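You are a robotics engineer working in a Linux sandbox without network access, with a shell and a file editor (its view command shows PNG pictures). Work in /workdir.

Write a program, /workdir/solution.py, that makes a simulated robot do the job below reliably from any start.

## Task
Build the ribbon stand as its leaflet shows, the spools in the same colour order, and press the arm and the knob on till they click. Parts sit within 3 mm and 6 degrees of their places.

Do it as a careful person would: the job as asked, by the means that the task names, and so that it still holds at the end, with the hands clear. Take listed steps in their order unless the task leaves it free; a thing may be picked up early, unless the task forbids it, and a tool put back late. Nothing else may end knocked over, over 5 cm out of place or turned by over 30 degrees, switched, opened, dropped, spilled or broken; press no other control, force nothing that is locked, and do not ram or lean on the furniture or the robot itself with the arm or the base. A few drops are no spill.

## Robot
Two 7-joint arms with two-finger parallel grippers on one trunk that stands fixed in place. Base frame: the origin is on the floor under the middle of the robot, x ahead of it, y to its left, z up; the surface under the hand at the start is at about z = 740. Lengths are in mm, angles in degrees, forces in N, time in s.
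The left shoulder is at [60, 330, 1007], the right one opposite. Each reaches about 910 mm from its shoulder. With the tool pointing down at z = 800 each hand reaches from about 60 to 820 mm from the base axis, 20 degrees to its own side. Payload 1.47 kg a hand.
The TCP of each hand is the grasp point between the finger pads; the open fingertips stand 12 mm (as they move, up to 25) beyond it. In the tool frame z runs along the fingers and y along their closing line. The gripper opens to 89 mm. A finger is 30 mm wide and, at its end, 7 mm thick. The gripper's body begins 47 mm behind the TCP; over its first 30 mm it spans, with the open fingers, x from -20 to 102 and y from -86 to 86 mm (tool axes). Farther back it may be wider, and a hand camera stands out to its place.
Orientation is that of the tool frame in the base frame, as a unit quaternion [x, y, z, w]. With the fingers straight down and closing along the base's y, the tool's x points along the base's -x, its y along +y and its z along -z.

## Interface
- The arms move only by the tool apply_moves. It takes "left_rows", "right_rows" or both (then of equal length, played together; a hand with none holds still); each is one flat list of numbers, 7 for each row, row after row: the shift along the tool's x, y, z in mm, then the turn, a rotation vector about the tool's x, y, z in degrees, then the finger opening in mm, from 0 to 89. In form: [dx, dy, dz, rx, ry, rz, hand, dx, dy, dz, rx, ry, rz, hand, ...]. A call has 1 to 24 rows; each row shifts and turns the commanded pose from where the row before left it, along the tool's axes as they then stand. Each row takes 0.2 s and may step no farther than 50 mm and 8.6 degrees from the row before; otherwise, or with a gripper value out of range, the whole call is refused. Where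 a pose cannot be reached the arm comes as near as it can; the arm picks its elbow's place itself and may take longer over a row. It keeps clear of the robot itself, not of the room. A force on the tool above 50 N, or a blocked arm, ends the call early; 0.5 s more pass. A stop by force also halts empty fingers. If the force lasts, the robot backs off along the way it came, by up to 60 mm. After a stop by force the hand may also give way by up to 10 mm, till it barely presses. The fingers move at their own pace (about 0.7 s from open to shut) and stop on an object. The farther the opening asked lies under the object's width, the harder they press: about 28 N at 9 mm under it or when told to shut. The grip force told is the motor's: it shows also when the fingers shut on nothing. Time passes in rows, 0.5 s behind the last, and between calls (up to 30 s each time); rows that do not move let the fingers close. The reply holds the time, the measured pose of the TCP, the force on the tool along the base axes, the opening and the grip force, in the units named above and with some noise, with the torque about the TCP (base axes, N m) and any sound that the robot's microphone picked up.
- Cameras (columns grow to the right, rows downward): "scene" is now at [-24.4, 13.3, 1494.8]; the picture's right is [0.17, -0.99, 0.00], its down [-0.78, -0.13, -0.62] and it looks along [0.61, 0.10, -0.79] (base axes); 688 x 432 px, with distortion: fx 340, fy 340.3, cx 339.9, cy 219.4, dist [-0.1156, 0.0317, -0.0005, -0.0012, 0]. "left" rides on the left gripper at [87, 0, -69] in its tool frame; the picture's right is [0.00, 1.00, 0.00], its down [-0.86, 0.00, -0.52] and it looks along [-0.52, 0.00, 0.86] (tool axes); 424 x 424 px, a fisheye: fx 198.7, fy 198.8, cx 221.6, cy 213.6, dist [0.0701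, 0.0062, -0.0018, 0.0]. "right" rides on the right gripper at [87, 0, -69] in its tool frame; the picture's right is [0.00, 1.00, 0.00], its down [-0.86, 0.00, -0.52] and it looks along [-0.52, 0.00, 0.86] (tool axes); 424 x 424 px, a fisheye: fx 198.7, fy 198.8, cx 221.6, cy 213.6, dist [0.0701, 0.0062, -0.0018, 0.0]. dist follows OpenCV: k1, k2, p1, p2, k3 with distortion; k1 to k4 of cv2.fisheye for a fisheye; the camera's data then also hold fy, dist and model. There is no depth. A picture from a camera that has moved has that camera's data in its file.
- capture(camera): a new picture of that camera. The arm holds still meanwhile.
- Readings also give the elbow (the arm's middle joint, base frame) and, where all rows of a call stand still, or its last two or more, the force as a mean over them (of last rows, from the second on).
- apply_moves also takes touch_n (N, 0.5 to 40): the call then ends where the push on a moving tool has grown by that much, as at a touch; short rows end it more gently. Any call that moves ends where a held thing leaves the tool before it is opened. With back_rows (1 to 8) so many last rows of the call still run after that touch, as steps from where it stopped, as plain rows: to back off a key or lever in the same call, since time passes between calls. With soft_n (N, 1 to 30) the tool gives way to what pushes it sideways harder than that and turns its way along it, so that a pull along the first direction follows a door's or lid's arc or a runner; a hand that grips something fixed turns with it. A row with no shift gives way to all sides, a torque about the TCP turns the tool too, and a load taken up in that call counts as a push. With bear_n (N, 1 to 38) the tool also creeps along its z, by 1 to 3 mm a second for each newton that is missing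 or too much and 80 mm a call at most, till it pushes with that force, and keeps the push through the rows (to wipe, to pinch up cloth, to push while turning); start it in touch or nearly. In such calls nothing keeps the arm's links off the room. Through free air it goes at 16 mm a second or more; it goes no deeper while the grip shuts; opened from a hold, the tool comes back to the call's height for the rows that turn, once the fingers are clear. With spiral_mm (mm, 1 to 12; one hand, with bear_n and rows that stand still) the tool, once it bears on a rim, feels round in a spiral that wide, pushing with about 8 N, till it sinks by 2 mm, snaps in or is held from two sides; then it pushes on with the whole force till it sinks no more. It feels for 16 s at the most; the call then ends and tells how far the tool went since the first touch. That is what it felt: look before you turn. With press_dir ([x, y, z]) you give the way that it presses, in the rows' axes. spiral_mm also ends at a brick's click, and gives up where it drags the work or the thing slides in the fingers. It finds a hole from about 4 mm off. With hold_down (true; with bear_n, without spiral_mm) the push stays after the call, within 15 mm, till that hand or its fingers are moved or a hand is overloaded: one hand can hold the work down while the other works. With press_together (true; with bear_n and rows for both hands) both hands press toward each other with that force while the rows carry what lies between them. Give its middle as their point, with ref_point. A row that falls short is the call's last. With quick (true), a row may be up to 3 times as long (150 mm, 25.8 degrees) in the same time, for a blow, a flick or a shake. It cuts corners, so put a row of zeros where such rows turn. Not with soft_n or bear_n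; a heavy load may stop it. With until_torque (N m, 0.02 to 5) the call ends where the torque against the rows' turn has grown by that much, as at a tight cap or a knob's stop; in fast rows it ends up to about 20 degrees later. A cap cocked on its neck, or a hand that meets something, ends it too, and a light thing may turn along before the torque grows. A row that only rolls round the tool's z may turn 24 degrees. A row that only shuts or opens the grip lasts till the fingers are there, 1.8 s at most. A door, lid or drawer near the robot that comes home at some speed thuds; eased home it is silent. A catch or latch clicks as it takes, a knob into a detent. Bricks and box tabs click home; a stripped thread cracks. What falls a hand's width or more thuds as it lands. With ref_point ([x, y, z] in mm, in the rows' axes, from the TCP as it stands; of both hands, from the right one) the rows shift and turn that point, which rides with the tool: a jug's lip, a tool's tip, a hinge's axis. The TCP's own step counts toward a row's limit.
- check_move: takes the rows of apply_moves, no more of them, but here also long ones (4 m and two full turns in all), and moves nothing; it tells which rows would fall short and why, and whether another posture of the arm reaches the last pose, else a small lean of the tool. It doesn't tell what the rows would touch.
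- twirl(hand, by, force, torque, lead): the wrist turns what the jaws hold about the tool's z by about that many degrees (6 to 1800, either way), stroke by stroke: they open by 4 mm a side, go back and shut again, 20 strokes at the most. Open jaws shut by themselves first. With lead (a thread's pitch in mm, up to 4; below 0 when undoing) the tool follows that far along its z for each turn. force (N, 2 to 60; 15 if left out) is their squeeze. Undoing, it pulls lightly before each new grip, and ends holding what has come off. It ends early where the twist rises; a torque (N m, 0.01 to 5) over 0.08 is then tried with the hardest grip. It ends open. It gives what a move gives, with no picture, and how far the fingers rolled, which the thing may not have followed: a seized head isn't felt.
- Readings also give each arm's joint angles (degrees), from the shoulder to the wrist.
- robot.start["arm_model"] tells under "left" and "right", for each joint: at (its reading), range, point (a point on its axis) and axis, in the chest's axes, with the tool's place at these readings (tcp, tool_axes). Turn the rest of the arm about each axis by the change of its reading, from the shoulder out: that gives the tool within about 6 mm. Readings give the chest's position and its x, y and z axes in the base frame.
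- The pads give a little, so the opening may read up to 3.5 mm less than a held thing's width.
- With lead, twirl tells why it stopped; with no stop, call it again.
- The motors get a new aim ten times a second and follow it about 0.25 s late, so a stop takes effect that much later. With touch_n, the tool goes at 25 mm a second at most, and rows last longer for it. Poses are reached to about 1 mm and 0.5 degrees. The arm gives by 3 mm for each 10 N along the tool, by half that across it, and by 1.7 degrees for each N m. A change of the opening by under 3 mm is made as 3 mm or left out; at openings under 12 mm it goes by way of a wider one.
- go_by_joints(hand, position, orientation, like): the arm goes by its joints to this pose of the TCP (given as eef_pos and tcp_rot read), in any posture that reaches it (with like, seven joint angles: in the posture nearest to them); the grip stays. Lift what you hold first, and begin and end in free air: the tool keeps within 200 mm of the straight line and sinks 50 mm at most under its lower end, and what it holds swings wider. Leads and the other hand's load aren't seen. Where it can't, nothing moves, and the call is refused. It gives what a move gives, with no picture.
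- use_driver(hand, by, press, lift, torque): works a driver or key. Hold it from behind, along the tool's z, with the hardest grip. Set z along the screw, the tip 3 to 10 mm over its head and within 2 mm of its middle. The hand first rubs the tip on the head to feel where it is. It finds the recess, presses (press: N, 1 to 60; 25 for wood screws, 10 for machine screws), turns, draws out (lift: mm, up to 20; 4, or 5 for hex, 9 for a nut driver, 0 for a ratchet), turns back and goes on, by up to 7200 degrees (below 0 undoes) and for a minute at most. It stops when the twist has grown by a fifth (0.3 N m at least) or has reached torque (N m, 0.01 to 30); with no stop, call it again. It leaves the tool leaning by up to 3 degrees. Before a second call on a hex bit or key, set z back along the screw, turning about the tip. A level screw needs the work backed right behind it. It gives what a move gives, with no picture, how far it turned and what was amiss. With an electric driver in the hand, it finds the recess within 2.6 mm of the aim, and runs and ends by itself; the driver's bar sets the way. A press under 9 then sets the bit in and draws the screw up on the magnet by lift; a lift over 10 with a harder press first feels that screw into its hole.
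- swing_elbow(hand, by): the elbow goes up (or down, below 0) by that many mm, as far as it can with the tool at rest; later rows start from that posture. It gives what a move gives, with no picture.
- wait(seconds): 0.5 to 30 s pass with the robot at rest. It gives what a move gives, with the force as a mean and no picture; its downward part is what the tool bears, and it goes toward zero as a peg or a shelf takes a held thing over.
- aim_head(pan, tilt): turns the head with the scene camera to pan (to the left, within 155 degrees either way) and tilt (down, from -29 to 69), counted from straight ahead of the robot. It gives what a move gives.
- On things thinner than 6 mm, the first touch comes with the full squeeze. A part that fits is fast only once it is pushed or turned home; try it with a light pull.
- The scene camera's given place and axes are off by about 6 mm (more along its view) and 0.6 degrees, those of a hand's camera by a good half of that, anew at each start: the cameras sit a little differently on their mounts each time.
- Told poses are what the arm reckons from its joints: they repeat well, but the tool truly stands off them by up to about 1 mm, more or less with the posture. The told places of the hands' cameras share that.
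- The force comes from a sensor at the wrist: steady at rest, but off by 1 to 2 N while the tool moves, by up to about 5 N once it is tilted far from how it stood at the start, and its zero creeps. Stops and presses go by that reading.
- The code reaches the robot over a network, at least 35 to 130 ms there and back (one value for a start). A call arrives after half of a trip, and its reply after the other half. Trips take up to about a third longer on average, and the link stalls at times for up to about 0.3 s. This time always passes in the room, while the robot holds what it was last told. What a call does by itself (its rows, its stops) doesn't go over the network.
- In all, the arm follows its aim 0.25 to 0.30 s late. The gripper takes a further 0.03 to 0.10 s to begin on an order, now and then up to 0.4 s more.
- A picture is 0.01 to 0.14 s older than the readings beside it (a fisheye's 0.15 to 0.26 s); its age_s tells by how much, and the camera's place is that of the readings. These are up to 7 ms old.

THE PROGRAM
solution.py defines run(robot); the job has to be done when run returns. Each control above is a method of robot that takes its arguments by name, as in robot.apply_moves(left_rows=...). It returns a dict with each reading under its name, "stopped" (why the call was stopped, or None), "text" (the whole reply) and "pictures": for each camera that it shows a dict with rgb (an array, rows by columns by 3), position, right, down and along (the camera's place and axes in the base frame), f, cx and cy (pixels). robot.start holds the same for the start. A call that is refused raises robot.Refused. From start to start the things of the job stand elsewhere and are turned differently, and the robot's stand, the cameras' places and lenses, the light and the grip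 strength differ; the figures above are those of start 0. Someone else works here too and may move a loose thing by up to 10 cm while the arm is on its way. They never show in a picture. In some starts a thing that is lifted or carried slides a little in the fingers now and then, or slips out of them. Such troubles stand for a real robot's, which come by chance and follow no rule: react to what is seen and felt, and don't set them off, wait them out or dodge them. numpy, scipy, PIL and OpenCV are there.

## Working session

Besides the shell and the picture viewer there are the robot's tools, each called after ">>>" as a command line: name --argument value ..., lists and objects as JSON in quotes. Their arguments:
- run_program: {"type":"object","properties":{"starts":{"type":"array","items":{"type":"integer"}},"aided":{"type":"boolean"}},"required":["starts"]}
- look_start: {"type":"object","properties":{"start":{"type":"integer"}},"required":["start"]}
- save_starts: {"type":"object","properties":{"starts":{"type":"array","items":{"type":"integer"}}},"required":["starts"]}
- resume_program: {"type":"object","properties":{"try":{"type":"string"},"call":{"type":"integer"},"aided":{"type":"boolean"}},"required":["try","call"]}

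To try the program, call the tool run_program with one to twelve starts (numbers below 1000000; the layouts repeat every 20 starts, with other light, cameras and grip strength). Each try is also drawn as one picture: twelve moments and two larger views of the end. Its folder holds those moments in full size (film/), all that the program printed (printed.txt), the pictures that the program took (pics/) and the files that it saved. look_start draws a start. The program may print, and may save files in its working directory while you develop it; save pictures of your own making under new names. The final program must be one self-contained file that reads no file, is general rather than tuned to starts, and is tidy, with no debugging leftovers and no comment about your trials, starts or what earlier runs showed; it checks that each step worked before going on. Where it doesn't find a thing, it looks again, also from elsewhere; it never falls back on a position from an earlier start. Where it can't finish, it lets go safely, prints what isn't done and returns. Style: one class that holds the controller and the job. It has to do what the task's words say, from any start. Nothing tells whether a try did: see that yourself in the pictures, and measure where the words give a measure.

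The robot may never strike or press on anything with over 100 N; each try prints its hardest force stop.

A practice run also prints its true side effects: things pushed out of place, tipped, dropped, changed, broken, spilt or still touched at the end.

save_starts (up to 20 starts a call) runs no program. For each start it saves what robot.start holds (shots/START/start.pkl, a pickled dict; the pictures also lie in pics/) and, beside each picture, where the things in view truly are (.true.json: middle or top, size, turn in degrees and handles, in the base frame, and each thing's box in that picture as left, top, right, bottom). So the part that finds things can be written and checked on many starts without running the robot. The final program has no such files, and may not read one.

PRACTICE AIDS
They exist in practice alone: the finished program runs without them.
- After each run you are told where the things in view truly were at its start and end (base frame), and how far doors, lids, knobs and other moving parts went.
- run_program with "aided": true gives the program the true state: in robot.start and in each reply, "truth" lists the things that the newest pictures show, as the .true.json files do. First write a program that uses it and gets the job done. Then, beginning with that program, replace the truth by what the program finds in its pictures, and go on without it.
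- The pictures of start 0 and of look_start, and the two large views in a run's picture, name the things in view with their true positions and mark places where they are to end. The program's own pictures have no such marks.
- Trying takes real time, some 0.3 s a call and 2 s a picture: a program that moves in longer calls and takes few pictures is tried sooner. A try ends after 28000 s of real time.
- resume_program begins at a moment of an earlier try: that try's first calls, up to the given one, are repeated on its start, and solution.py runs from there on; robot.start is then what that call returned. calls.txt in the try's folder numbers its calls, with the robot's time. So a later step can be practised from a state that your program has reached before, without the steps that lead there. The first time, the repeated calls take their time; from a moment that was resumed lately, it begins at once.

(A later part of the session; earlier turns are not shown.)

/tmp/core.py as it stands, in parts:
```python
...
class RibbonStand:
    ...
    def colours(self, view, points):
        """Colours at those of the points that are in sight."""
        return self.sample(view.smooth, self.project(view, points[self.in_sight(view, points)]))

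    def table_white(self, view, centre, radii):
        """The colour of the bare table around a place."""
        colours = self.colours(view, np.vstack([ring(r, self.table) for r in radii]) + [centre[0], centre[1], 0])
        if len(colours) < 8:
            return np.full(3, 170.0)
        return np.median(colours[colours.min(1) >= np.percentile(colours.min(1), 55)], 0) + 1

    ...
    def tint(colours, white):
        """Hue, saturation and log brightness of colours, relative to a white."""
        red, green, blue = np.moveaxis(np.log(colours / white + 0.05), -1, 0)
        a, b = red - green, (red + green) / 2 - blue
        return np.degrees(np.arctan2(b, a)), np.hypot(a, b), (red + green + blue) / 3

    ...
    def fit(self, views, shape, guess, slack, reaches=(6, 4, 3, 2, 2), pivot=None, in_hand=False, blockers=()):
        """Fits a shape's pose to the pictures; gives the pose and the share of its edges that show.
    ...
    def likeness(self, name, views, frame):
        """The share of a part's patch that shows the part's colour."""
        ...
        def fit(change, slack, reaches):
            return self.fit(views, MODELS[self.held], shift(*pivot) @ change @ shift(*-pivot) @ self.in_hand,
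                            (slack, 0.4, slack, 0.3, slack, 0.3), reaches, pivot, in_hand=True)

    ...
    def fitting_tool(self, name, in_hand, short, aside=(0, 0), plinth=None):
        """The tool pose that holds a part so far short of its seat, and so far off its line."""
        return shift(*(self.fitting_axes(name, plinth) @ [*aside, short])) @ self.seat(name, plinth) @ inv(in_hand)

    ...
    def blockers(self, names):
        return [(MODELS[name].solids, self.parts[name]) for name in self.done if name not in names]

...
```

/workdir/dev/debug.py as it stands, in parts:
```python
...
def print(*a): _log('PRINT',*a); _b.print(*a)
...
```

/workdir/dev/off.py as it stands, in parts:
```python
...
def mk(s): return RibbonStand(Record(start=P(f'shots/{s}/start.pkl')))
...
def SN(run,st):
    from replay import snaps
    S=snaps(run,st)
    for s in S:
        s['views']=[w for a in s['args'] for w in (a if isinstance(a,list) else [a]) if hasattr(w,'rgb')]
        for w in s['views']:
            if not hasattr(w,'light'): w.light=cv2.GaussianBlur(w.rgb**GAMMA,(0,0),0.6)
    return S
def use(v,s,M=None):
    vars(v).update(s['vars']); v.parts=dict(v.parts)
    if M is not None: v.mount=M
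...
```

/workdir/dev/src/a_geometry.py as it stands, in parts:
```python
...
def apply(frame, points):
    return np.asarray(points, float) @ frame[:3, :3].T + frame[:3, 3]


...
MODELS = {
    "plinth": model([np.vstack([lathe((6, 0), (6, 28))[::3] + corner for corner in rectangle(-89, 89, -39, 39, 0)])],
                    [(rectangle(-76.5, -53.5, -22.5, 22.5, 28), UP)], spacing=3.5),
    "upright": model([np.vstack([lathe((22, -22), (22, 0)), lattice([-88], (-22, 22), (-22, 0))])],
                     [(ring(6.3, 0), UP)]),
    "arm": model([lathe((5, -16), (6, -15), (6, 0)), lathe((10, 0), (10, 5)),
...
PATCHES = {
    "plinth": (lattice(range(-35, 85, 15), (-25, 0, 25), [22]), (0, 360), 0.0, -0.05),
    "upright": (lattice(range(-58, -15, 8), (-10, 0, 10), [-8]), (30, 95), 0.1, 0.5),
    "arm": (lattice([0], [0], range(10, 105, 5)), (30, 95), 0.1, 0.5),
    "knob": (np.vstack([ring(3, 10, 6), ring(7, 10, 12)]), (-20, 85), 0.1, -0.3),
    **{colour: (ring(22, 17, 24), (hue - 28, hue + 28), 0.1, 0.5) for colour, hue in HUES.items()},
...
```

```bash
cd /workdir && cat dev/src/e_handling.py; cat dev/debug.py dev/build.sh dev/off.py dev/replay.py
```

```text
    # ------------------------------------------------------------------ picking and placing

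    def grasp(self, name, frame, side, tilt, along=0.0):
        """The grasp of a part at a pose; `side` is the camera's heading, counted from the part's length."""
        axis_level = abs(frame[2, 2]) < 0.7
        if name == "plinth":
            heading, width, spare = bearing(frame[:3, 0]), 18.5, 13
        elif name == "upright":
            heading, width, spare = bearing(frame[:3, 0]), 22 if axis_level else 44, 18
        else:
            heading, width, spare = bearing(frame[:3, 2]) * axis_level, {"arm": 12, "knob": 26}.get(name, 56), 18
        point = apply(frame @ shift(along, 0, 0), GRIP_POINTS[name])
        bottom = apply(frame, np.vstack(MODELS[name].bodies))[:, 2].min()
        point[2] = max(point[2] - 13, 2.5 + (bottom if bottom > self.table + 15 else self.table))
        corner = (-15 * np.sign(tilt), 0, fingertip(width))
        tool = tool_pose(point, heading + side, tilt, corner if abs(tilt) > 35 else (0, 0, corner[2] - 7))
        tool[2, 3] += point[2] - apply(tool, corner)[2]
        in_hand = inv(tool) @ frame
        if name not in ("plinth", "upright"):
            in_hand = in_hand @ turn(0, 0, bearing(-in_hand[2, :2]) * (abs(in_hand[2, 2]) < 0.99))
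        return Record(tool=tool, in_hand=in_hand, width=width, opening=width + spare, choice=(side, tilt, along))

    def grasps(self, name, frame, choices, maps):
        """Those of the chosen grasps that the hand can take, the best first."""
        options = [self.grasp(name, frame, *choice) for choice in choices]
        if options:
            points = self.hand_points(options[0].opening)
            costs = sum(self.cost([shift(0, 0, rise) @ option.tool for option in options], points, maps)
                        for rise in (0, HOVER))
            for option, cost in zip(options, costs):
                option.cost = cost
        return sorted((option for option in options if option.cost < 100), key=lambda option: option.cost)

    @staticmethod
    def fitting_choices(name, frame):
        """The grasps with which a part that lies so can go onto the stand."""
        if name == "upright":
            return [(0, -15, 30), (0, -22, 30), (180, 58, 36), (180, 45, 36)]
        if name == "arm":
            return [(0, -20), (0, -5)]
        return list(product(range(-180, 180, 10), [49])) if frame[2, 2] > 0.7 else []

    @staticmethod
    def moving_choices(name, frame):
        """The grasps with which a part can be set down elsewhere."""
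        if name == "plinth":
            return list(product((-90, 90), (0, 15)))
        if name == "upright" or abs(frame[2, 2]) < 0.7:
            return list(product((0, 180), (-15, 0, 15, 30, 45)))
        return list(product(range(-180, 180, 15), (-20, 0, 25)))

    def pick(self, name, choose):
        """Picks a part up with the grasp that `choose` gives for it, looking at it again on the way."""
        for _ in range(6):
            grasp = choose()
            self.grip(grasp.opening)
            view = self.look(shift(0, 0, HOVER) @ grasp.tool)
            if self.relocate(name, view) > 5:
                continue
            tool = self.grasp(name, self.parts[name], *grasp.choice).tool
            self.settle(shift(0, 0, 32) @ tool)
            if self.slide(shift(0, 0, 1) @ tool, touch_n=5.0):
                self.settle(tool)
                frame, support = self.fit([self.look()], MODELS[name], self.parts[name], (2, 2, 0.3, 0.1, 0.1, 1))
                if support > 0.35 and norm(self.middle(name, frame) - self.middle(name)) < 4:
                    self.grip(0.0)
                    self.pause()
                    if -4 < self.width() - grasp.width < 2:
                        self.take(name, frame)
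                        return grasp
                    self.grip(grasp.opening)
            self.slide(shift(0, 0, HOVER) @ tool)
        raise RuntimeError(f"the {name} could not be picked up")

    def take(self, name, frame):
        """Records a part as held, squared up between the shut fingers."""
        in_hand = inv(self.tool()) @ frame
        centre = apply(in_hand, GRIP_POINTS[name]) * [1, 0, 1]
        if name not in ("plinth", "upright"):
            up = -in_hand[2, :2] if abs(in_hand[2, 2]) < 0.99 else in_hand[0, :2]
            in_hand = in_hand @ turn(0, 0, bearing(up))
        across = in_hand[:3, np.abs(in_hand[1, :3]).argmax()]
        rotation = turn(*np.degrees(np.cross(across * np.sign(across[1]), (0, 1, 0)))) @ pose(in_hand[:3, :3])
        self.held, self.held_width, self.picked_at = name, self.width(), self.tool()
        self.in_hand = shift(*centre) @ rotation @ shift(*np.negative(GRIP_POINTS[name]))
        self.in_hand = self.fit([self.look()], MODELS[name], self.in_hand, (1, 0.4, 1, 0.3, 0.3, 0.3),
                                (3, 2, 2), centre, in_hand=True)[0]

    def relocate(self, name, view):
        """Finds a part again in a close picture; gives how far it is from where it was."""
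        before = self.parts[name]
        frame, support = self.fit([view], MODELS[name], before, ON_TABLE, blockers=self.blockers([name]))
        if support < 0.55 or self.likeness(name, [view], frame) < 0.6:
            frame = self.search(name, [view], self.middle(name), 130)
        if frame is None:
            raise RuntimeError(f"the {name} is no longer where it was")
        self.note(name, frame)
        return norm(apply(frame, GRIP_POINTS[name]) - apply(before, GRIP_POINTS[name])) + between(
            *(f[:3, 0 if name in ("plinth", "upright") else 2] for f in (frame, before)))

    def measure_held(self, views):
        """Measures how the held part sits in the fingers now, in case it has slid."""
        def fit(change, slack, reaches):
            return self.fit(views, MODELS[self.held], shift(*pivot) @ change @ shift(*-pivot) @ self.in_hand,
                            (slack, 0.4, slack, 0.3, slack, 0.3), reaches, pivot, in_hand=True)

        pivot = UP * (fingertip(self.width()) - 10)
        same, support = fit(np.eye(4), 0.7, (3, 2, 2))
        slid, better = max((fit(shift(*way) @ turn(0, spin, 0), 5, (9, 6, 4, 3, 2, 2))
                            for way in [(0, 0, 0), *ring(9, 0, 6)[:, [0, 2, 1]]]
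                            for spin in ((-10, 0, 10) if self.held in ("upright", "arm") else [0])),
                           key=lambda result: result[1])
        self.in_hand = slid if better > support + 0.06 else same

    def let_go(self, retreat):
        name, self.held = self.held, None
        self.parts[name] = self.tool() @ self.in_hand
        self.grip(min(89.0, self.held_width + 13))
        self.advance(retreat)

    def set_down(self, frame):
        """Carries the held part to a pose on the table and leaves it there."""
        tool = frame @ inv(self.in_hand)
        self.travel(shift(0, 0, 14) @ tool)
        self.slide(shift(0, 0, 0.3) @ tool, touch_n=7.0)
        self.let_go(UP * 45)

    def spots(self, name, frames, maps):
        """Those of the poses at which a part would lie free on the bare table, each with its gap."""
        frames = np.array(frames)
        points = MODELS[name].skin @ frames[:, :3, :3].transpose(0, 2, 1) + frames[:, None, :3, 3]
        points[..., 2] = self.table + 1
        on_table = self.bare[self.cell_of(points)].all(1)
        gaps = self.gap(points[on_table], maps + 99 * (maps > 0))
        return frames[on_table][gaps >= 6], gaps[gaps >= 6]

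    def move_part(self, name, targets):
        """Moves a part to the best of the (cost, pose) pairs that `targets` gives and one grasp can serve."""
        def choose():
            maps = self.obstacles(ignore=(name, "rest") if name == "arm" else [name])
            costs, frames = zip(*sorted(targets(), key=lambda pair: pair[0])[:80], (100, self.parts[name]))
            best = Record(cost=100)
            for grasp in self.grasps(name, self.parts[name], self.moving_choices(name, self.parts[name]), maps):
                tools = np.array(frames) @ inv(self.parts[name]) @ grasp.tool
                totals = grasp.cost + np.array(costs) + self.cost(tools, self.hand_points(grasp.opening), maps)
                if totals.min() < best.cost:
                    best, grasp.cost, grasp.goal = grasp, totals.min(), tools[totals.argmin()]
            if best.cost >= 100:
                raise RuntimeError(f"there is no way to move the {name}")
            return best

        goal = self.pick(name, choose).goal
        self.advance(UP * 14, step=7.0)
        self.set_down(goal @ self.in_hand)


# ---- development wrapper (not part of the final program)
import pickle as _pickle, traceback as _tb, time as _time, sys as _sys
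def _slim(r):
    r={k:v for k,v in r.items() if k!='text' or r.get('stopped') or 'time_s' not in r}
    r['pictures']={c:{k:v for k,v in p.items() if k!='rgb'} for c,p in r.get('pictures',{}).items()}
    return r
class _Rec:
    def __init__(s, robot):
        s.robot=robot; s.start=robot.start; s.Refused=robot.Refused; s.calls=[]; s.n=0; s.truth=None
    def __getattr__(s, name):
        def f(**kw):
            s.n+=1
            try: r=getattr(s.robot,name)(**kw)
            except s.Refused as e:
                _log('REFUSED',name,str(e)[:200]); s.calls.append((name,kw,str(e))); raise
            s.calls.append((name,kw,_slim(r)))
            if name=='capture': s.truth=r.get('truth')
            if r.get('stopped') or r.get('heard'): _log('  !',name,str(r.get('stopped'))[:130],r.get('heard'),r.get('left_eef_pos'),r.get('left_width'))
            if name=='check_move' and 'fall short' in r['text'] and any('fall short' in k for k in r): _log('  check:',r['text'][:160].replace('\n',' '))
            return r
        return f
_LOG=[]; _R=[None]; _FITS=[]
def _f(x):
    if isinstance(x,np.ndarray) and x.shape==(4,4): return f'{x[:3,3].round(1).tolist()}/{np.round(tool_angles(x)).tolist()}'
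    if isinstance(x,np.ndarray): return str(x.round(2).tolist())
    if isinstance(x,(float,np.floating)): return f'{x:.2f}'
    if callable(x) or isinstance(x,Record) or isinstance(x,list) and x and isinstance(x[0],Record): return '.'
    return str(x)
def _log(*a): _LOG.append(f'{_R[0].n:4d} '+' '.join(map(_f,a)))
import builtins as _b
def print(*a): _log('PRINT',*a); _b.print(*a)
def _wrap(name,before=None,after=None):
    if not hasattr(RibbonStand,name): return
    orig=getattr(RibbonStand,name)
    def g(self,*a,**k):
        c=before(self,*a,**k) if before else None
        r=orig(self,*a,**k)
        if after: after(self,r,c,*a,**k)
        return r
    setattr(RibbonStand,name,g)
_TN={'plinth':'stand plinth','upright':'stand upright','arm':'stand arm','knob':'stand knob','rest':'dowel rest'}
def _err(self,name,frame):
    c=[(norm(self.middle(name,frame)-t['centre']),i) for i,t in enumerate(_R[0].truth or []) if _TN.get(name,'spool') in t['name']]
    if not c: return ''
    t=_R[0].truth[min(c)[1]]
    return f"{name} err{(self.middle(name,frame)-t['centre']).round(1).tolist()}t{t['tilt']}"
for _n in ('build','push_home','withdraw','press','move_part','unbrace','go_home','set_down','recover','roll_over','survey','look_around'):
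    _wrap(_n,lambda self,*a,_n=_n,**k:_log('==' if _n=='build' else ' ',_n,*a,'t',self.state['time_s']))
_wrap('travel',lambda self,goal,hand='left',**k:_time.process_time(),lambda self,r,c,goal,hand='left',**k:_log('    travel',hand[0],goal,np.round(self.state[hand+'_joint angles']).astype(int),_time.process_time()-c))
_wrap('make_view',None,lambda self,r,c,*a:setattr(r,'n',_R[0].n))
def _fit(self,r,c,views,shape,guess,slack,reaches=None,pivot=None,in_hand=False,blockers=()):
    who=_sys._getframe(2).f_code.co_name
    if who not in('search','calibrate'): _FITS.append((who,views,shape,r,in_hand,blockers,self.mount))
_wrap('fit',None,_fit)
_wrap('calibrate',None,lambda self,r,c,*a:_log('  mount',(inv(self.told_mount)@self.mount)[:3,3],turn_of(inv(self.told_mount)@self.mount),self.table,self.order,*[_err(self,n,f) for n,f in self.parts.items()]))
_wrap('relocate',None,lambda self,r,c,name,view:_log('  relocate',name,'moved',r,'sup',_FITS[-1][3][1],_err(self,name,self.parts[name])))
_wrap('pick',None,lambda self,r,c,name,ch:_log('  picked',name,r.choice,r.cost,'w',self.width(),'sup',_FITS[-2][3][1],_FITS[-1][3][1],self.in_hand[:3,3],_err(self,name,self.tool()@self.in_hand)))
_wrap('measure_held',lambda self,*a:self.in_hand,lambda self,r,c,*a:_log('  held',(inv(c)@self.in_hand)[:3,3],turn_of(inv(c)@self.in_hand),'sup',max(f[3][1] for f in _FITS[-7:]),'w',self.width(),_err(self,self.held,self.tool()@self.in_hand)))
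_wrap('measure_stand',lambda self,*a,**k:dict(self.parts),lambda self,r,c,*a,**k:_log('  stand sup',_FITS[-1][3][1],'moved',self.middle(self.done[-1])-self.middle(self.done[-1],c[self.done[-1]]),'lean',-np.degrees(np.arcsin(self.parts[self.done[-1]][2,2])),*[_err(self,n,self.parts[n]) for n in dict.fromkeys(self.done[:3]+self.done[-1:])]))
_wrap('brace',None,lambda self,r,c:r and _log('  braced',self.tool('right'),self.force('right')))
_wrap('feed',None,lambda self,r,c,name,aside,*a:_log('  feed',r,aside,self.short_of_seat(name),self.force()))
_wrap('take_in',None,lambda self,r,c,reply,*a:reply.get('heard') and _log('  force',self.force(),self.force('right')))
_wrap('inspect',lambda self,name:len(_FITS),lambda self,r,c,name:_log('  inspect',name,'short',r,'sup',np.array([f[3][1] for f in _FITS[c:] if f[0]=='<genexpr>'][:4]),'allow',self.allowance,_err(self,name,self.parts[name])))
_wrap('borne',None,lambda self,r,c,name:_log('  borne',r))
_wrap('look_around',None,lambda self,r,c,*a:_log('  found',*[_err(self,n,f) or n for n,f in self.parts.items()]))
def run(robot):
    r=_R[0]=_Rec(robot); job=_R.append(RibbonStand(r)) or _R[-1]
    try: job.run()
    except Exception as e: _log(_tb.format_exc()[-700:]); print('CRASH',repr(e))
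    finally:
        if not globals().get('_REPLAY'):
            open('log.txt','w').write('\n'.join(_LOG)+'\n'); _pickle.dump((_slim(robot.start),r.calls),open('rec.pkl','wb'))
        print('done',job.done,'calls',r.n,'cpu',round(_time.process_time()))
#!/bin/bash
cd /workdir; cat dev/src/*.py > solution.py
[ "$1" = final ] || cat dev/debug.py >> solution.py
python3 -c "import solution" && wc -l solution.py; rm -rf __pycache__
import sys,glob,pickle,time,os; sys.path.insert(0,'/workdir/dev'); os.chdir('/workdir')
import util
src=''.join(open(f).read() for f in sorted(glob.glob('dev/src/*.py')))
open('/tmp/core.py','w').write(src)
exec(compile(src,'/tmp/core.py','exec'))
def P(f): return pickle.load(open(f,'rb'))
def mk(s): return RibbonStand(Record(start=P(f'shots/{s}/start.pkl')))
def vw(v,f):
    r=P(f)
    if 'state' in r: v.state=r['state']
    x=v.make_view(r['pictures']['left']); x.truth=r.get('truth'); return x
def overlay(v,view,items,k=3,crop=None):
    im=cv2.resize(view.rgb.astype(np.uint8),None,fx=k,fy=k,interpolation=cv2.INTER_CUBIC); allp=[]
    for shape,T in items:
        m=v.match_edges(view,shape,T,2,[])
        for p,d,s in zip(v.project(view,apply(T,m.points)),m.distance,m.strength):
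            q=((p+.5)*k-.5).round().astype(int); allp.append(q)
            cv2.circle(im,tuple(q),0,(0,255,0) if abs(d)<.8 and s>.4 else (255,0,0),-1)
    if crop and allp:
        c=np.clip(np.mean(allp,0).astype(int)-crop//2,0,424*k-crop); im=im[c[1]:c[1]+crop,c[0]:c[0]+crop]
    return im
def pv(v,f,w=88.9):
    v.state=dict(v.state,left_width=w); return v.make_view(util.load(f))
def pics(run): return sorted(glob.glob(f'runs/{run}/pics/*_left.png'),key=lambda f:int(os.path.basename(f).split('_')[0]))[1:]
def SN(run,st):
    from replay import snaps
    S=snaps(run,st)
    for s in S:
        s['views']=[w for a in s['args'] for w in (a if isinstance(a,list) else [a]) if hasattr(w,'rgb')]
        for w in s['views']:
            if not hasattr(w,'light'): w.light=cv2.GaussianBlur(w.rgb**GAMMA,(0,0),0.6)
    return S
def use(v,s,M=None):
    vars(v).update(s['vars']); v.parts=dict(v.parts)
    if M is not None: v.mount=M
def recal(v,S):
    s=[x for x in S if x['what']=='calibrate'][-1]; use(v,s); v.calibrate(*s['args']); return v.mount
"""replay.py RUN START: re-runs that try's own solution.py on its recording; saves snapshots of vision calls to /tmp/snap/RUN_START.pkl"""
import sys,glob,pickle,os,copy,numpy as np
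from PIL import Image
def recording(run,start):
    d=f'/workdir/runs/{int(run):03d}_start{start}/'
    st,calls=pickle.load(open(d+'rec.pkl','rb')); return d,st,calls
class Fake:
    class Refused(Exception): pass
    def __init__(s,d,st,calls):
        s.start=st; s.calls=list(calls); s.pics=sorted(glob.glob(d+'pics/*_left.png'),key=lambda f:int(os.path.basename(f).split('_')[0]))[1:]
    def __getattr__(s,name):
        def f(**kw):
            n,k,r=s.calls.pop(0); assert n==name,(n,name)
            if isinstance(r,str): raise s.Refused(r)
            if n=='capture': r['pictures']['left']['rgb']=np.array(Image.open(s.pics.pop(0)).convert('RGB'))
            return r
        return f
def snaps(run,start):
    out=f'/tmp/snap/{run}_{start}.pkl'
    if os.path.exists(out): return pickle.load(open(out,'rb'))
    d,st,calls=recording(run,start); G={'_REPLAY':True}; exec(compile(open(d+'solution.py').read(),d+'solution.py','exec'),G)
    S=[]
    def before(n):
        def f(self,*a,**k):
            S.append(dict(what=n,n=G['_R'][0].n,args=a,kw=k,truth=G['_R'][0].truth,vars={x:copy.copy(y) if x not in('surroundings','bare') else y for x,y in vars(self).items() if x not in('robot','cells')})); return S[-1]
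        return f
    for n in ('measure_stand','measure_held','relocate','calibrate','search','map_table','read_leaflet'):
        G['_wrap'](n,before(n),lambda self,r,c,*a,**k:c.update(result=r,after=dict(self.parts),in_hand=self.in_hand,mount=self.mount))
    G['run'](Fake(d,st,calls)); os.makedirs('/tmp/snap',exist_ok=True); pickle.dump(S,open(out,'wb')); return S
```

```bash
cd /workdir && cat dev/src/f_job.py
```

```text
    # ------------------------------------------------------------------ the stand

    def seat(self, name, plinth=None):
        """Where a part belongs: on the stand as last measured, or on a plinth at a given pose."""
        if name == "upright":
            return (self.parts["plinth"] if plinth is None else plinth) @ UPRIGHT_ON_PLINTH
        base = self.parts["upright" if name == "arm" else "arm"] if plinth is None else plinth @ UPRIGHT_ON_PLINTH
        if name in HUES:
            return base @ shift(0, 0, FIRST_SPOOL + SPOOL_PITCH * self.order.index(name))
        return base @ shift(0, 0, SHOULDER * (name == "knob"))

    def stroke(self, name):
        """How far a part goes from first meeting the stand to its seat."""
        if name in HUES:
            return TIP - FIRST_SPOOL - SPOOL_PITCH * self.order.index(name)
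        return {"upright": SOCKET, "arm": TENON, "knob": TIP - SHOULDER}[name]

    def fitting_axes(self, name, plinth=None):
        """Two directions across a part's way onto the stand, and the way back from its seat, as columns."""
        return self.seat(name, plinth)[:3, :3][:, ::-1 if name == "upright" else 1]

    def short_of_seat(self, name, frame=None):
        """How far a part at a pose, or in the hand, still has to go."""
        frame = self.tool() @ self.in_hand if frame is None else frame
        return (frame - self.seat(name))[:3, 3] @ self.fitting_axes(name)[:, 2]

    def fitting_tool(self, name, in_hand, short, aside=(0, 0), plinth=None):
        """The tool pose that holds a part so far short of its seat, and so far off its line."""
        return shift(*(self.fitting_axes(name, plinth) @ [*aside, short])) @ self.seat(name, plinth) @ inv(in_hand)

    @staticmethod
    def brace_tool(plinth):
        """The right hand's pose with its fingertips against the upright's back, behind the hole."""
        back = apply(plinth @ UPRIGHT_ON_PLINTH @ LEANING, (2, 0, -21.5))
        return tool_pose(back, bearing(plinth[:3, 0]), 60, (15, 0, fingertip(BRACE_OPENING)))

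    def brace(self):
        """Sets the right hand's fingertips behind the upright; tells whether the hand had to move."""
        goal, axis = self.brace_tool(self.parts["plinth"]), self.parts["plinth"][:3, 0]
        miss = apart(self.aim["right"], goal)[0]
        if self.braced and miss < 2.5:
            return False
        if not self.braced or miss > 20:
            self.unbrace()
            self.grip(BRACE_OPENING, "right")
            self.braced = True
            self.travel(shift(*(-30 * axis)) @ goal, "right")
            self.settle(shift(*(-9 * axis)) @ goal, "right")
        self.slide(goal, "right", step=2.0)
        return True

    def unbrace(self):
        if self.braced:
            self.advance(-30 * self.tool("right")[:3, 2], "right")
            self.travel(PARKED, "right")
            self.braced = False

    def assembly(self, names):
        """One model of these parts as they now stand, in the frame of the first."""
        return joined(*[(MODELS[name], inv(self.parts[names[0]]) @ self.parts[name]) for name in names])

    def carry(self, names, frame):
        """Records that the first of these parts is at a pose and that the others went with it."""
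        change = frame @ inv(self.parts[names[0]])
        self.parts.update({name: change @ self.parts[name] for name in names})

    def blockers(self, names):
        return [(MODELS[name].solids, self.parts[name]) for name in self.done if name not in names]

    def measure_stand(self, views, hidden=()):
        """Measures the plinth's place, and how what is built on it leans in the socket's play."""
        frame, _ = self.fit(views, self.assembly(self.done), self.parts["plinth"], ON_TABLE, (12, 8, 5, 3),
                            blockers=hidden)
        self.carry(self.done, shift(*frame[:2, 3], self.table) @ turn(0, 0, bearing(frame[:3, 0])))
        frame, support = self.fit(views, MODELS["plinth"], self.parts["plinth"], (3, 3, 0.15, 0.01, 0.01, 2),
                                  (5, 3, 2, 2), blockers=[*hidden, *self.blockers(["plinth"])])
        self.carry(self.done, frame)
        if "upright" in self.done:
            top, seat = self.done[1:], self.seat("upright") @ LEANING
            frame, support = self.fit(views, self.assembly(top), seat, (0.4, 0.4, 0.3, 0.4, 0.4, 0.5), (6, 4, 3, 2, 2),
                                      apply(seat, (-78, 0, -11)), blockers=[*hidden, *self.blockers(top)])
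            self.carry(top, frame)
        if support < 0.45:
            raise RuntimeError("the stand is not where it was")

    # ------------------------------------------------------------------ the job

    def site_costs(self, plinths):
        """How easily both hands can build on a plinth at each of these poses."""
        maps, plinths = self.obstacles(ignore=("plinth", "upright")), np.asarray(plinths)
        spool = self.grasp("red", shift(0, 0, self.table), 0, 49)
        arm = self.grasp("arm", shift(0, 0, self.table) @ ARM_ON_REST, 0, -20)
        upright = self.grasp("upright", shift(0, 0, self.table + 22), 0, -15, 30)

        def cost(tool, opening, hand="left"):
            return self.cost(plinths @ tool, self.hand_points(opening), maps, hand)

        def held(name, grasp, short):
            return cost(self.fitting_tool(name, grasp.in_hand, short, plinth=np.eye(4)), grasp.opening)

        brace = self.brace_tool(np.eye(4))
        return (held(self.order[0], spool, 0) + held(self.order[0], spool, 140) + held("arm", arm, 0)
                + held("upright", upright, 0) + cost(shift(-30, 0, 0) @ brace, BRACE_OPENING, "right"))

    def sites(self):
        """Places for the plinth with the arm pointing to the left hand, each with its cost."""
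        here = self.parts["plinth"]
        frames = [shift(*(here[:3, 3] + offset)) @ heading for heading in (turn(0, 0, a) for a in range(60, 125, 10))
                  for offset in lattice(range(-150, 61, 10), range(-120, 121, 15), [0])]
        frames, gaps = self.spots("plinth", frames, self.obstacles(ignore=["plinth"]))
        if not len(frames):
            return []
        return zip(self.site_costs(frames) + 20 / gaps + norm(frames[:, :3, 3] - here[:3, 3], axis=1) / 400, frames)

    def place_plinth(self):
        """Leaves the plinth where both hands can work on it, or moves it to such a place."""
        for _ in range(3):
            best = min((cost for cost, _ in self.sites()), default=99)
            if self.site_costs([self.parts["plinth"]])[0] < min(best + 0.5, 99):
                return
            self.move_part("plinth", self.sites)
            self.relocate("plinth", self.look(self.vantage(self.middle("plinth"), 0, 25, 220)))
        raise RuntimeError("the plinth does not stand where it can be built on")

    def fitting_grasps(self, name, frame, maps):
        """The grasps of a part at a pose that also serve to fit it, the best first."""
        options = self.grasps(name, frame, self.fitting_choices(name, frame), maps)
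        if name == "upright":
            for option in options:
                tool = self.fitting_tool(name, option.in_hand, 0)
                option.cost += self.cost([tool], self.hand_points(option.opening), maps)[0]
        if name == "arm":
            for option in options:
                option.cost += option.choice[1] > -20
        return sorted((option for option in options if option.cost < EASY), key=lambda option: option.cost)

    def fetch(self, name):
        """Picks a part up for fitting; one that lies badly for that is first set down anew."""
        def maps():
            return self.obstacles(ignore=(name, "rest") if name == "arm" else [name])

        def choose():
            options = self.fitting_grasps(name, self.parts[name], maps())
            if not options:
                raise RuntimeError(f"the {name} lies badly")
            return options[0]

        def better_places():
            middle, around = self.middle(name), self.obstacles(ignore=[name])
            turned = [shift(*middle) @ turn(0, 0, spin) @ shift(*-middle) @ self.parts[name]
                      for spin in (range(0, 360, 20) if name in ("upright", "arm") else [0])]
            offsets = lattice(range(-240, 241, 30), range(-240, 241, 30), [0])
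            frames, gaps = self.spots(name, [shift(*offset) @ frame for offset in offsets for frame in turned], around)
            costs = norm(frames[:, :3] @ [*MODELS[name].middle, 1] - middle, axis=1) / 150 + 15 / gaps
            for k in np.argsort(costs)[:250]:
                for option in self.fitting_grasps(name, frames[k], around)[:1]:
                    yield costs[k] + option.cost, frames[k]

        if not self.fitting_grasps(name, self.parts[name], maps()):
            self.unbrace()
        if not self.fitting_grasps(name, self.parts[name], maps()):
            self.move_part(name, better_places)
        self.pick(name, choose)
        self.advance(UP * 35, step=12.0)

    def line_up(self, name, aside):
        """Measures the stand and the held part; tells whether the part came untouched to just before the stand."""
        short = self.stroke(name)
        for _ in range(3):
            if name == "upright":
                above = self.fitting_tool(name, self.in_hand, short + 28)
                socket = apply(self.seat(name), (-68, 0, -11))
                places = [self.vantage(socket, tool_angles(above)[0], 45, 190), above]
            else:
                places = [self.fitting_tool(name, self.in_hand, short + 24, (rise, 0)) for rise in (90, 45)]
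            views = [self.look(place) for place in places]
            self.measure_held(views[-1:])
            self.measure_stand(views)
            if name == "upright" or not self.brace():
                break
        self.settle(self.fitting_tool(name, self.in_hand, short + 22, aside))
        if not self.slide(self.fitting_tool(name, self.in_hand, short + 7, aside), touch_n=5.0):
            return False
        self.settle(self.fitting_tool(name, self.in_hand, short + 4, aside))
        return True

    def feed(self, name, aside, goal):
        """Pushes the held part on in short steps, giving way sideways; tells whether it came to the goal."""
        self.pause()
        at_rest, limit = self.force(), BLOCKED * (1.6 if name == "upright" else 1)
        for short in np.arange(self.short_of_seat(name) - 2, goal - 16, -2):
            self.slide(self.fitting_tool(name, self.in_hand, short, aside), step=1.5)
            push = (self.force() - at_rest) @ self.fitting_axes(name)
            aside += 0.25 * (push[:2] - np.clip(push[:2], -0.7, 0.7))
            if self.short_of_seat(name) < goal:
                return True
            if push[2] > limit:
                break
        return False

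    def engagements(self, name, depth):
        """Tries the held part on the measured line and beside it; yields each line on which it goes in by a depth."""
        for aside in np.array(TRIALS, float):
            if self.line_up(name, aside) and self.feed(name, aside, self.stroke(name) - depth):
                yield aside
            self.slide(self.fitting_tool(name, self.in_hand, self.stroke(name) + 24, aside), step=5.0)
        raise RuntimeError(f"the {name} does not go on")

    def ease(self, *hands):
        """Takes the push off: the aims go back to where the hands stand."""
        self.play({hand: [blend(self.aim[hand], self.tool(hand), share) for share in np.linspace(0.125, 1, 8)]
                   for hand in hands})

    def press(self, limit):
        """Both hands close in along the arm until it clicks, the grip slips or the push reaches a limit."""
        axis = self.parts["upright"][:3, 2]
        self.ease("left")
        at_rest, brace = self.force(), self.aim["right"]
        push, loaded_at = 0.0, self.tool()
        for _ in range(round(limit / 2) + 12):
            if self.clicked or push > limit or apart(loaded_at, self.tool())[0] > limit / 3:
                break
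            self.play({hand: [shift(*(axis * way)) @ self.aim[hand]]
                       for hand, way in (("left", -2.2), ("right", 1.8 * (push > 3)))})
            push = (self.force() - at_rest) @ axis
            if push < BLOCKED:
                loaded_at = self.tool()
        self.ease("left", "right")
        self.slide(brace, "right", step=2.0)

    def borne(self, name):
        """Whether the stand bears the held part: with no push on it, it does not go down."""
        self.advance(self.fitting_axes(name)[:, 2] * 2)
        at_rest = self.force()
        self.advance(-4 * UP, step=2.0)
        resists = (self.force() - at_rest)[2] > 2
        self.advance(4 * UP, step=2.0)
        return resists

    def fit_upright(self, name):
        self.feed(name, next(self.engagements(name, 5)), 1.5)
        self.let_go(UP * 50)

    def slide_spool(self, name, aside):
        """Slides the held spool along the arm to its seat and leaves it; tells whether it got there."""
        arrived = self.slide(self.fitting_tool(name, self.in_hand, self.allowance, aside), touch_n=7.0)
        if arrived or self.short_of_seat(name) < 6:
            self.let_go(self.seat(name)[:3, 2] * (self.stroke(name) + 24))
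        return not self.held

    def fit_spool(self, name):
        next(aside for aside in self.engagements(name, TIP - SHOULDER + 8) if self.slide_spool(name, aside))

    def adjust_spool(self, name):
        """Measures where a spool sits on the arm, and takes hold of it again where it is off its seat."""
        for attempt in range(3):
            short = self.inspect(name)
            if abs(short) < 4:
                self.allowance -= 0.7 * short
            if abs(short) < 1.6 + 0.4 * attempt:
                return
            grasp = self.grasp(name, shift(0, 0, self.table), 0, 49)
            self.grip(grasp.opening)
            self.travel(self.fitting_tool(name, grasp.in_hand, self.stroke(name) + 30, (-SPOOL_SAG, 0)))
            if self.slide(self.fitting_tool(name, grasp.in_hand, short + 2, (-SPOOL_SAG, 0)), touch_n=5.0):
                self.grip(0.0)
                self.advance(-short * self.seat(name)[:3, 2], touch_n=7.0)
                self.grip(grasp.opening)
            self.slide(self.fitting_tool(name, grasp.in_hand, self.stroke(name) + 30))
        raise RuntimeError(f"the {name} spool does not sit in its place")

    def fit_clicking(self, name):
        """Puts the arm or the knob on and presses it as hard as the grip allows."""
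        self.clicked = False
        for _ in self.engagements(name, self.stroke(name) - 6):
            self.press(GRIP_PUSH)
            if self.clicked or self.borne(name):
                break
        self.let_go(UP * 40 if name == "arm" else self.seat(name)[:3, 2] * 45)

    def push_home(self, name, short):
        """Presses the arm or the knob on with the side of the shut fingertips."""
        self.brace()
        axis = self.seat(name)[:3, 2]
        end = apply(self.seat(name), UP * (np.vstack(MODELS[name].bodies)[:, 2].max() + max(short, 3)))
        self.grip(0.0)
        self.travel(tool_pose(end + 20 * axis, bearing(axis), 0, (-15, 0, fingertip(0) - 12)))
        self.advance(-23 * axis, touch_n=4.0)
        self.press(FIRM_PUSH)
        self.advance(30 * axis)
        if not self.clicked:
            raise RuntimeError(f"the {name} did not click")

    def inspect(self, name):
        """Looks whether a part is on the stand; gives how far it is short of its seat."""
        def hanging(short):
            return self.fitting_tool(name, np.eye(4), short, (-SPOOL_SAG * (name in HUES), 0))

        heading, middle = bearing(self.parts["plinth"][:3, 0]), self.middle(name, hanging(0))
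        side, tilt = (0, -15) if name == "knob" else (-70, 5)
        self.parts.setdefault(name, hanging(0))
        views = [self.look(self.vantage(middle, heading + side, tilt, 170))]
        del self.parts[name]
        self.measure_stand(views, [(MODELS[name].solids, hanging(0))])
        frame, support = max(
            (self.fit(views, MODELS[name], hanging(short), (2, 2, 0.5, 1, 1, 1), blockers=self.blockers([name]))
             for short in np.arange(0, self.stroke(name) - 9, 8) if self.likeness(name, views, hanging(short)) > 0.4),
            key=lambda result: result[1], default=(None, 0))
        if support < 0.35:
            raise RuntimeError(f"the {name} is not on the stand")
        short = self.short_of_seat(name, frame)
        self.parts[name] = hanging(short if name in HUES else 0)
        return short

    def build(self, name):
        """Does one step of the leaflet; a part that is not on the table may already be on the stand."""
        if name == "plinth":
            self.place_plinth()
        else:
            if name in self.parts:
                self.fetch(name)
                {"upright": self.fit_upright, "arm": self.fit_clicking, "knob": self.fit_clicking}.get(
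                    name, self.fit_spool)(name)
            if name in HUES:
                self.adjust_spool(name)
            else:
                short = self.inspect(name)
                if name != "upright" and not self.clicked:
                    self.push_home(name, short)
                    self.inspect(name)
        self.clicked = False
        self.done.append(name)

    def look_around(self, attempt):
        """Finds the stand and the loose parts again from above."""
        if self.done == ["plinth"]:
            self.done = []
        loose = [name for name in ("plinth", "upright", *HUES, "arm", "knob") if name not in self.done]
        views = [self.look(place) for place in self.lookouts(attempt - 1)]
        for name in loose:
            self.parts.pop(name, None)
        if self.done:
            frame = self.search("plinth", views, self.middle("plinth"), 150)
            self.carry(self.done, self.parts["plinth"] if frame is None else frame)
        for tumbled, name in product((False, True), loose):
            frame = None if name in self.parts else self.search(name, views, tumbled=tumbled)
            if frame is not None:
                self.note(name, frame)
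        if "plinth" not in self.parts:
            raise RuntimeError("the plinth is not in sight")

    def withdraw(self):
        """Puts back what the left hand holds, and takes both hands clear of the work."""
        self.take_in(self.robot.wait(seconds=0.5), self.aim)
        self.unbrace()
        if self.held:
            self.advance(UP * 25, touch_n=8.0)
            self.set_down(self.picked_at @ self.in_hand)
        self.go_home()
        self.grip(89.0)

    def run(self):
        for attempt in range(ATTEMPTS):
            try:
                if attempt:
                    self.withdraw()
                if self.steps:
                    self.look_around(attempt)
                else:
                    self.survey(attempt)
                    self.steps = ["plinth", "upright", "arm", *self.order, "knob"]
                for name in self.steps[len(self.done):]:
                    self.build(name)
                break
            except (RuntimeError, self.robot.Refused) as trouble:
                print(f"Trouble: {trouble}.")
        for _ in range(3):
            try:
                self.withdraw()
                break
            except (RuntimeError, self.robot.Refused) as trouble:
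                print(f"Trouble: {trouble}.")
        left = self.steps[len(self.done):] if self.steps else ["everything"]
        print(f"Not done: {', '.join(left)}." if left else "The ribbon stand is built.")


def run(robot):
    RibbonStand(robot).run()
```

```bash
cd /workdir && cat dev/L dev/C dev/show.py dev/ed.py dev/mkexp.py; dev/L 22 2 | awk '$1>=440 && $1<=520' | cut -c1-230
```

```text
#!/bin/bash
# L run start [grep-pattern]
f=$(printf "/workdir/runs/%03d_start%s/log.txt" $1 $2)
grep -E "${3:-.}" $f | sed 's/, /,/g; s/\.0\b//g; s/  */ /g' | cut -c1-${W:-210}
#!/usr/bin/env python3
"""C run start first last [right]: call details"""
import sys; sys.path.insert(0,'/workdir/dev')
import numpy as np
from replay import recording
run,s,a,b=map(int,sys.argv[1:5]); h=sys.argv[5] if len(sys.argv)>5 else 'left'
d,st,calls=recording(run,s); pic=0
import glob,os
pics=sorted(int(os.path.basename(f).split('_')[0]) for f in glob.glob(d+'pics/*_left.png'))[1:]
for i,(n,k,r) in enumerate(calls):
    pic+=n=='capture'
    if not a<=i+1<=b or n=='check_move': continue
    if n=='capture': print(i+1,'pic',pics[pic-1]); continue
    if isinstance(r,str): print(i+1,n,r[:100]); continue
    rows=np.array(k.get(h+'_rows',[0]*7)).reshape(-1,7)
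    print(' '.join(map(str,(i+1,n[:5],len(rows),r['time_s'],r[h+'_eef_pos'],'F',r[h+'_ft_force'],'M',r[h+'_moment'],'w',r[h+'_width'],*(('R',r['right_ft_force']) if 'right_rows' in k and h=='left' else ()),(r['stopped'] or '')[:70],r.get('heard') or ''))).replace(', ',','))
import sys,glob; sys.path.insert(0,'/workdir/dev')
from util import *
ims=[]
for n in sys.argv[1:]:
    if '_' in n: d=f"/workdir/runs/{int(n.split('_')[0]):03d}_start{n.split('_')[1]}/"; continue
    if n[0]=='f': im=np.array(Image.open(sorted(glob.glob(d+'film/*'))[int(n[1:])]).convert('RGB'))[:340,60:484].copy()
    else: im=load(glob.glob(d+f'pics/{int(n):03d}_*.png')[0])['rgb'][:340].copy()
    cv2.putText(im,n,(3,16),0,0.55,(255,255,0),1); ims.append(im)
grid(ims,min(len(ims),3),'/workdir/v/a.png')
import glob
def _file(key): return glob.glob(f'/workdir/dev/src/{key}_*.py')[0] if len(key)==1 else key
def sub(key,old,new):
    p=_file(key); s=open(p).read(); assert s.count(old)==1,(s.count(old),old); open(p,'w').write(s.replace(old,new))
def method(key,name,new):
    """replace a method (with its decorator) by new text; empty text removes it"""
    import re
    p=_file(key); s=open(p).read()
    m=re.search(r'(    @staticmethod\n)?    def '+name+r'\(.*?\n(?=\n    def |\n    @|\n    # ---|\n\ndef |\Z)',s,re.S); assert m,name
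    open(p,'w').write(s[:m.start()]+new.lstrip('\n')+s[m.end()+(0 if new else 1):])
"""mkexp.py RUN START N: solution.py = src + debug + state of the snapshot at call N + dev/exp.py (defines experiment(job))"""
import sys,glob,pickle,zlib,base64; sys.path.insert(0,'/workdir/dev')
from replay import snaps
run,start,n=map(int,sys.argv[1:4])
s=[x for x in snaps(run,start) if x['n']==n][-1]; v=dict(s['vars'],parts=s['after'],in_hand=s['in_hand'])
src=''.join(open(f).read() for f in sorted(glob.glob('/workdir/dev/src/*.py'))+['/workdir/dev/debug.py','/workdir/dev/exp.py'])
src+=f'''
import zlib as _z, base64 as _64
def _go(self):
    vars(self).update(_pickle.loads(_z.decompress(_64.b64decode({base64.b64encode(zlib.compress(pickle.dumps(v)))!r})))); self.pause(); self.take_in(self.state,['left','right']); experiment(self)
RibbonStand._run=RibbonStand.run; RibbonStand.run=_go
_run0=run
def run(robot):
    robot.start=dict(_pickle.loads(_64.b64decode({base64.b64encode(pickle.dumps(pickle.load(open(f'/workdir/runs/{run:03d}_start{start}/rec.pkl','rb'))[0]))!r})))
    _run0(robot)
'''
open('/workdir/solution.py','w').write(src)
 444 travel l [605.7,71.3,950.9]/[20,5] [25,24,2,89,-5,64,48] 0.15
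 446 stand sup 0.74 moved [0.55,-0.62,0.35] lean 1.76 plinth err[0.5,-0.2,-0.2]t0 upright err[1.1,1,-0.2]t92 arm err[0.6,1,-0.1]t92 red err[1.3,0.8,0]t92
 446 inspect yellow short -0.88 sup [0.61,0.34,0,0.04] allow 0.45 yellow err[0.5,0.1,0.4]t92
 446 == build green t 488.60
 456 travel l [511.6,382.8,837.9]/[-60,49] [-3,13,-24,134,71,59,-138] 0.18
 458 relocate green moved 0.43 sup 0.87 green err[-0.3,0.5,-0.1]t0
 471 picked green (-60,49,0) 1.03 w 55.90 sup 0.86 0.86 [-16.74,-0.18,23.54] green err[0.5,0.3,-0.1]t0
 482 travel l [614.7,214,926.9]/[90,-43] [-12,23,10,102,44,66,65] 0.18
 487 travel l [614.7,212.6,881.9]/[90,-43] [-11,27,10,103,45,62,61] 0.02
 489 held [0.08,0.04,0.16] [-0,0.01,0] sup 0.76 w 55.90 green err[0.5,1.4,-0.1]t92
 489 stand sup 0.68 moved [-0.07,0.71,-0.58] lean 2.22 plinth err[0.3,-0.3,-0.2]t0 upright err[1,1.5,-0.4]t92 arm err[0.5,1.7,-0.8]t92 yellow err[0.4,0.8,-0.2]t92
 505 feed True [0.77,-0.05] 55.45 [-0.7,0.4,0.1]
 516 travel l [592.9,87.4,912.6]/[20,5] [16,23,11,98,-10,57,51] 0.16
 518 stand sup 0.69 moved [0.08,-0.2,0.48] lean 1.96 plinth err[0.6,0.1,-0.1]t0 upright err[0.3,0.4,-0.1]t92 arm err[0.6,0.5,-0.3]t92 yellow err[0.5,-0.4,0.3]t92
 518 PRINT Trouble: the green is not on the stand.
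 518 withdraw t 568.00
 519 unbrace t 569.50
```

```bash
cd /workdir && dev/C 22 2 516 519; dev/C 22 2 444 446; dev/L 22 2 'inspect'; dev/L 22 2 | awk '$1>=519 && $1<=600' | cut -c1-260 | grep -v travel
```

```text
516 apply 1 566.9 [592.7,87.3,911.5] F [-0.1,0.0,-0.1] M [-0.02,-0.02,0.0] w 68.9  
517 wait 1 568.0 [592.8,87.2,911.6] F [-0.2,0.0,-0.1] M [-0.01,-0.03,0.0] w 68.9  
518 pic 564
519 wait 1 569.5 [592.8,87.2,911.6] F [-0.2,0.0,0.0] M [-0.02,-0.02,0.0] w 68.9  
444 apply 1 487.6 [606.1,71.2,950.5] F [-0.3,0.2,0.1] M [-0.03,-0.03,0.0] w 67.5  
445 wait 1 488.6 [605.8,72.1,950.4] F [-0.3,0.0,0.1] M [0.0,-0.04,0.0] w 67.5  
446 pic 490
 221 inspect upright short -0.02 sup [0.64,0.49] allow 0.00 upright err[-0.1,0.5,-0.2]t90
 315 inspect arm short -0.18 sup [0.63] allow 0.00 arm err[0.5,0.7,0.1]t92
 378 inspect red short -0.65 sup [0.59,0.34,0.06,0.1] allow 0.00 red err[1.1,0.8,0.1]t92
 446 inspect yellow short -0.88 sup [0.61,0.34,0,0.04] allow 0.45 yellow err[0.5,0.1,0.4]t92
 519 unbrace t 569.50
 527 go_home t 580.10
 536 look_around 1 t 590.50
 559 found plinth err[0.8,0.4,-0.2]t0 rest err[0,-0.2,0.5]t0 upright err[0.5,0.7,-0.1]t92 arm err[0.8,0.8,-0.3]t92 red err[0.6,0.7,-0]t92 yellow err[0.7,-0.1,0.3]t92 blue err[0.7,0.5,-0.1]t0 purple err[-0.7,0.5
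 559 == build green t 609.10
 568 stand sup 0.66 moved [-0.36,-0.27,0.02] lean 1.96 plinth err[0.5,0.2,-0.1]t0 upright err[0.1,0.5,-0.1]t92 arm err[0.4,0.6,-0.3]t92 yellow err[0.4,-0.3,0.3]t92
 568 PRINT Trouble: the green is not on the stand.
 568 withdraw t 628.20
 569 unbrace t 629.70
 569 go_home t 629.70
 577 look_around 2 t 640.70
 594 found plinth err[0.6,0.4,-0.1]t0 rest err[0,-0.2,0.5]t0 upright err[0.3,0.7,-0.1]t92 arm err[0.6,0.8,-0.3]t92 red err[0.4,0.6,-0]t92 yellow err[0.5,-0.1,0.3]t92 blue err[0.9,0.6,-0.1]t0 purple err[-0.3,0.5
 594 == build green t 654.90
 600 stand sup 0.64 moved [0.04,-0.12,0.02] lean 1.92 plinth err[0.7,0.3,-0.1]t0 upright err[0.3,0.6,-0.1]t92 arm err[0.6,0.7,-0.2]t92 yellow err[0.6,-0.2,0.3]t92
 600 PRINT Trouble: the green is not on the stand.
 600 withdraw t 670.90
```

```bash
cd /workdir && python3 dev/show.py 22_2 490 564 && python3 - <<'E'
import cv2
im=cv2.imread('/workdir/v/a.png'); cv2.imwrite('/workdir/v/a.png',cv2.resize(im,None,fx=1.7,fy=1.7,interpolation=cv2.INTER_CUBIC))
E
```

```text
(no output)
```

View /workdir/v/a.png

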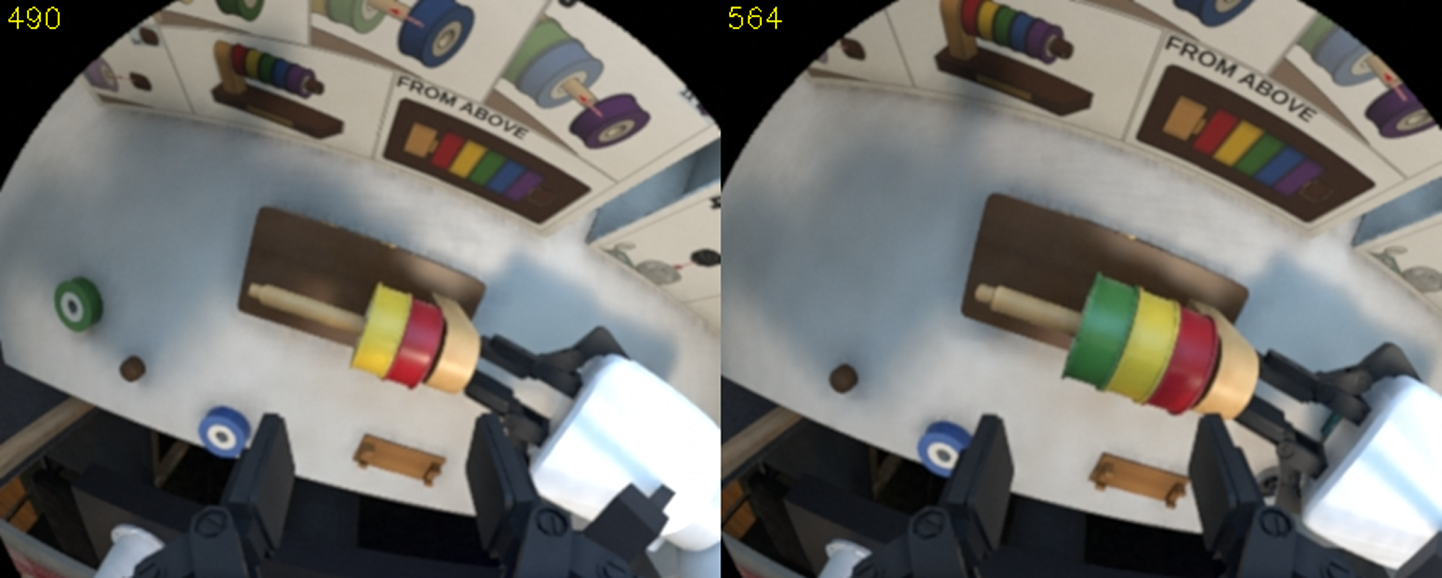

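```bash
cd /workdir && cat > dev/t10.py <<'E'
exec(open('/workdir/dev/off.py').read())
S=SN(22,2); v=mk(2)
for s in S:
    if s['what']=='measure_stand' and s['n'] in (378,446,518,568):
        use(v,s,s['mount']); v.parts=dict(s['after']); w=s['views']; name=v.steps[len(v.done)]
        T=v.fitting_tool(name,np.eye(4),0,(-1,0))
        patch=apply(T,PATCHES[name][0]); white=v.table_white(w[0],patch.mean(0),(36,50,70,100))
        h,sa,l=v.tint(v.colours(w[0],patch),white)
        print(s['n'],name,'white',white,'like',v.likeness(name,w,T),h.round()[::3],sa.round(2)[::3],l.round(2)[::3])
        print(v.fit(w,MODELS[name],T,(2,2,.5,1,1,1),blockers=v.blockers([name]))[1])
E
python3 dev/t10.py
```

```text
Trouble: the green is not on the stand.
Trouble: the green is not on the stand.
Trouble: the green is not on the stand.
Trouble: the green is not on the stand.
Trouble: the green is not on the stand.
Trouble: the green is not on the stand.
Trouble: the green is not on the stand.
Trouble: the green is not on the stand.
Trouble: the green is not on the stand.
Trouble: the green is not on the stand.
Trouble: the green is not on the stand.
Trouble: the green is not on the stand.
Not done: green, blue, purple, knob.
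done ['plinth', 'upright', 'arm', 'red', 'yellow'] calls 933 cpu 211
378 red white [183.2785  172.93597 155.6998 ] like 0.9230769230769231 [19.  5. 12. 13.  7. 18. 20. 19.] [0.65 0.7  0.91 0.81 0.43 0.48 0.85 1.06] [-0.26 -0.37 -0.74 -0.73 -0.4  -0.38 -0.65 -0.72]
0.5905960439451972
446 yellow white [169.98993 165.82666 145.21187] like 0.9230769230769231 [87. 93. 88. 89. 93. 84. 80. 80.] [0.62 0.39 0.6  0.52 0.24 0.37 0.7  0.84] [-0.07  0.01 -0.1  -0.14 -0.12 -0.15 -0.12 -0.12]
0.6090307593783343
518 green white [159.6068  153.94563 145.07048] like 0.038461538461538464 [ 169. -173.  168.  171. -175.  172.  168.  167.] [0.57 0.55 0.53 0.48 0.42 0.41 0.51 0.59] [-0.63 -0.35 -0.57 -0.46 -0.26 -0.54 -0.81 -0.93]
0.6845499247123363
568 green white [161.57925 155.91364 148.18134] like 0.0 [ 168. -176.  168.  170. -179.  172.  168.  168.] [0.59 0.54 0.53 0.48 0.4  0.4  0.54 0.58] [-0.63 -0.35 -0.58 -0.48 -0.26 -0.55 -0.84 -0.91]
0.6851169408741922
```

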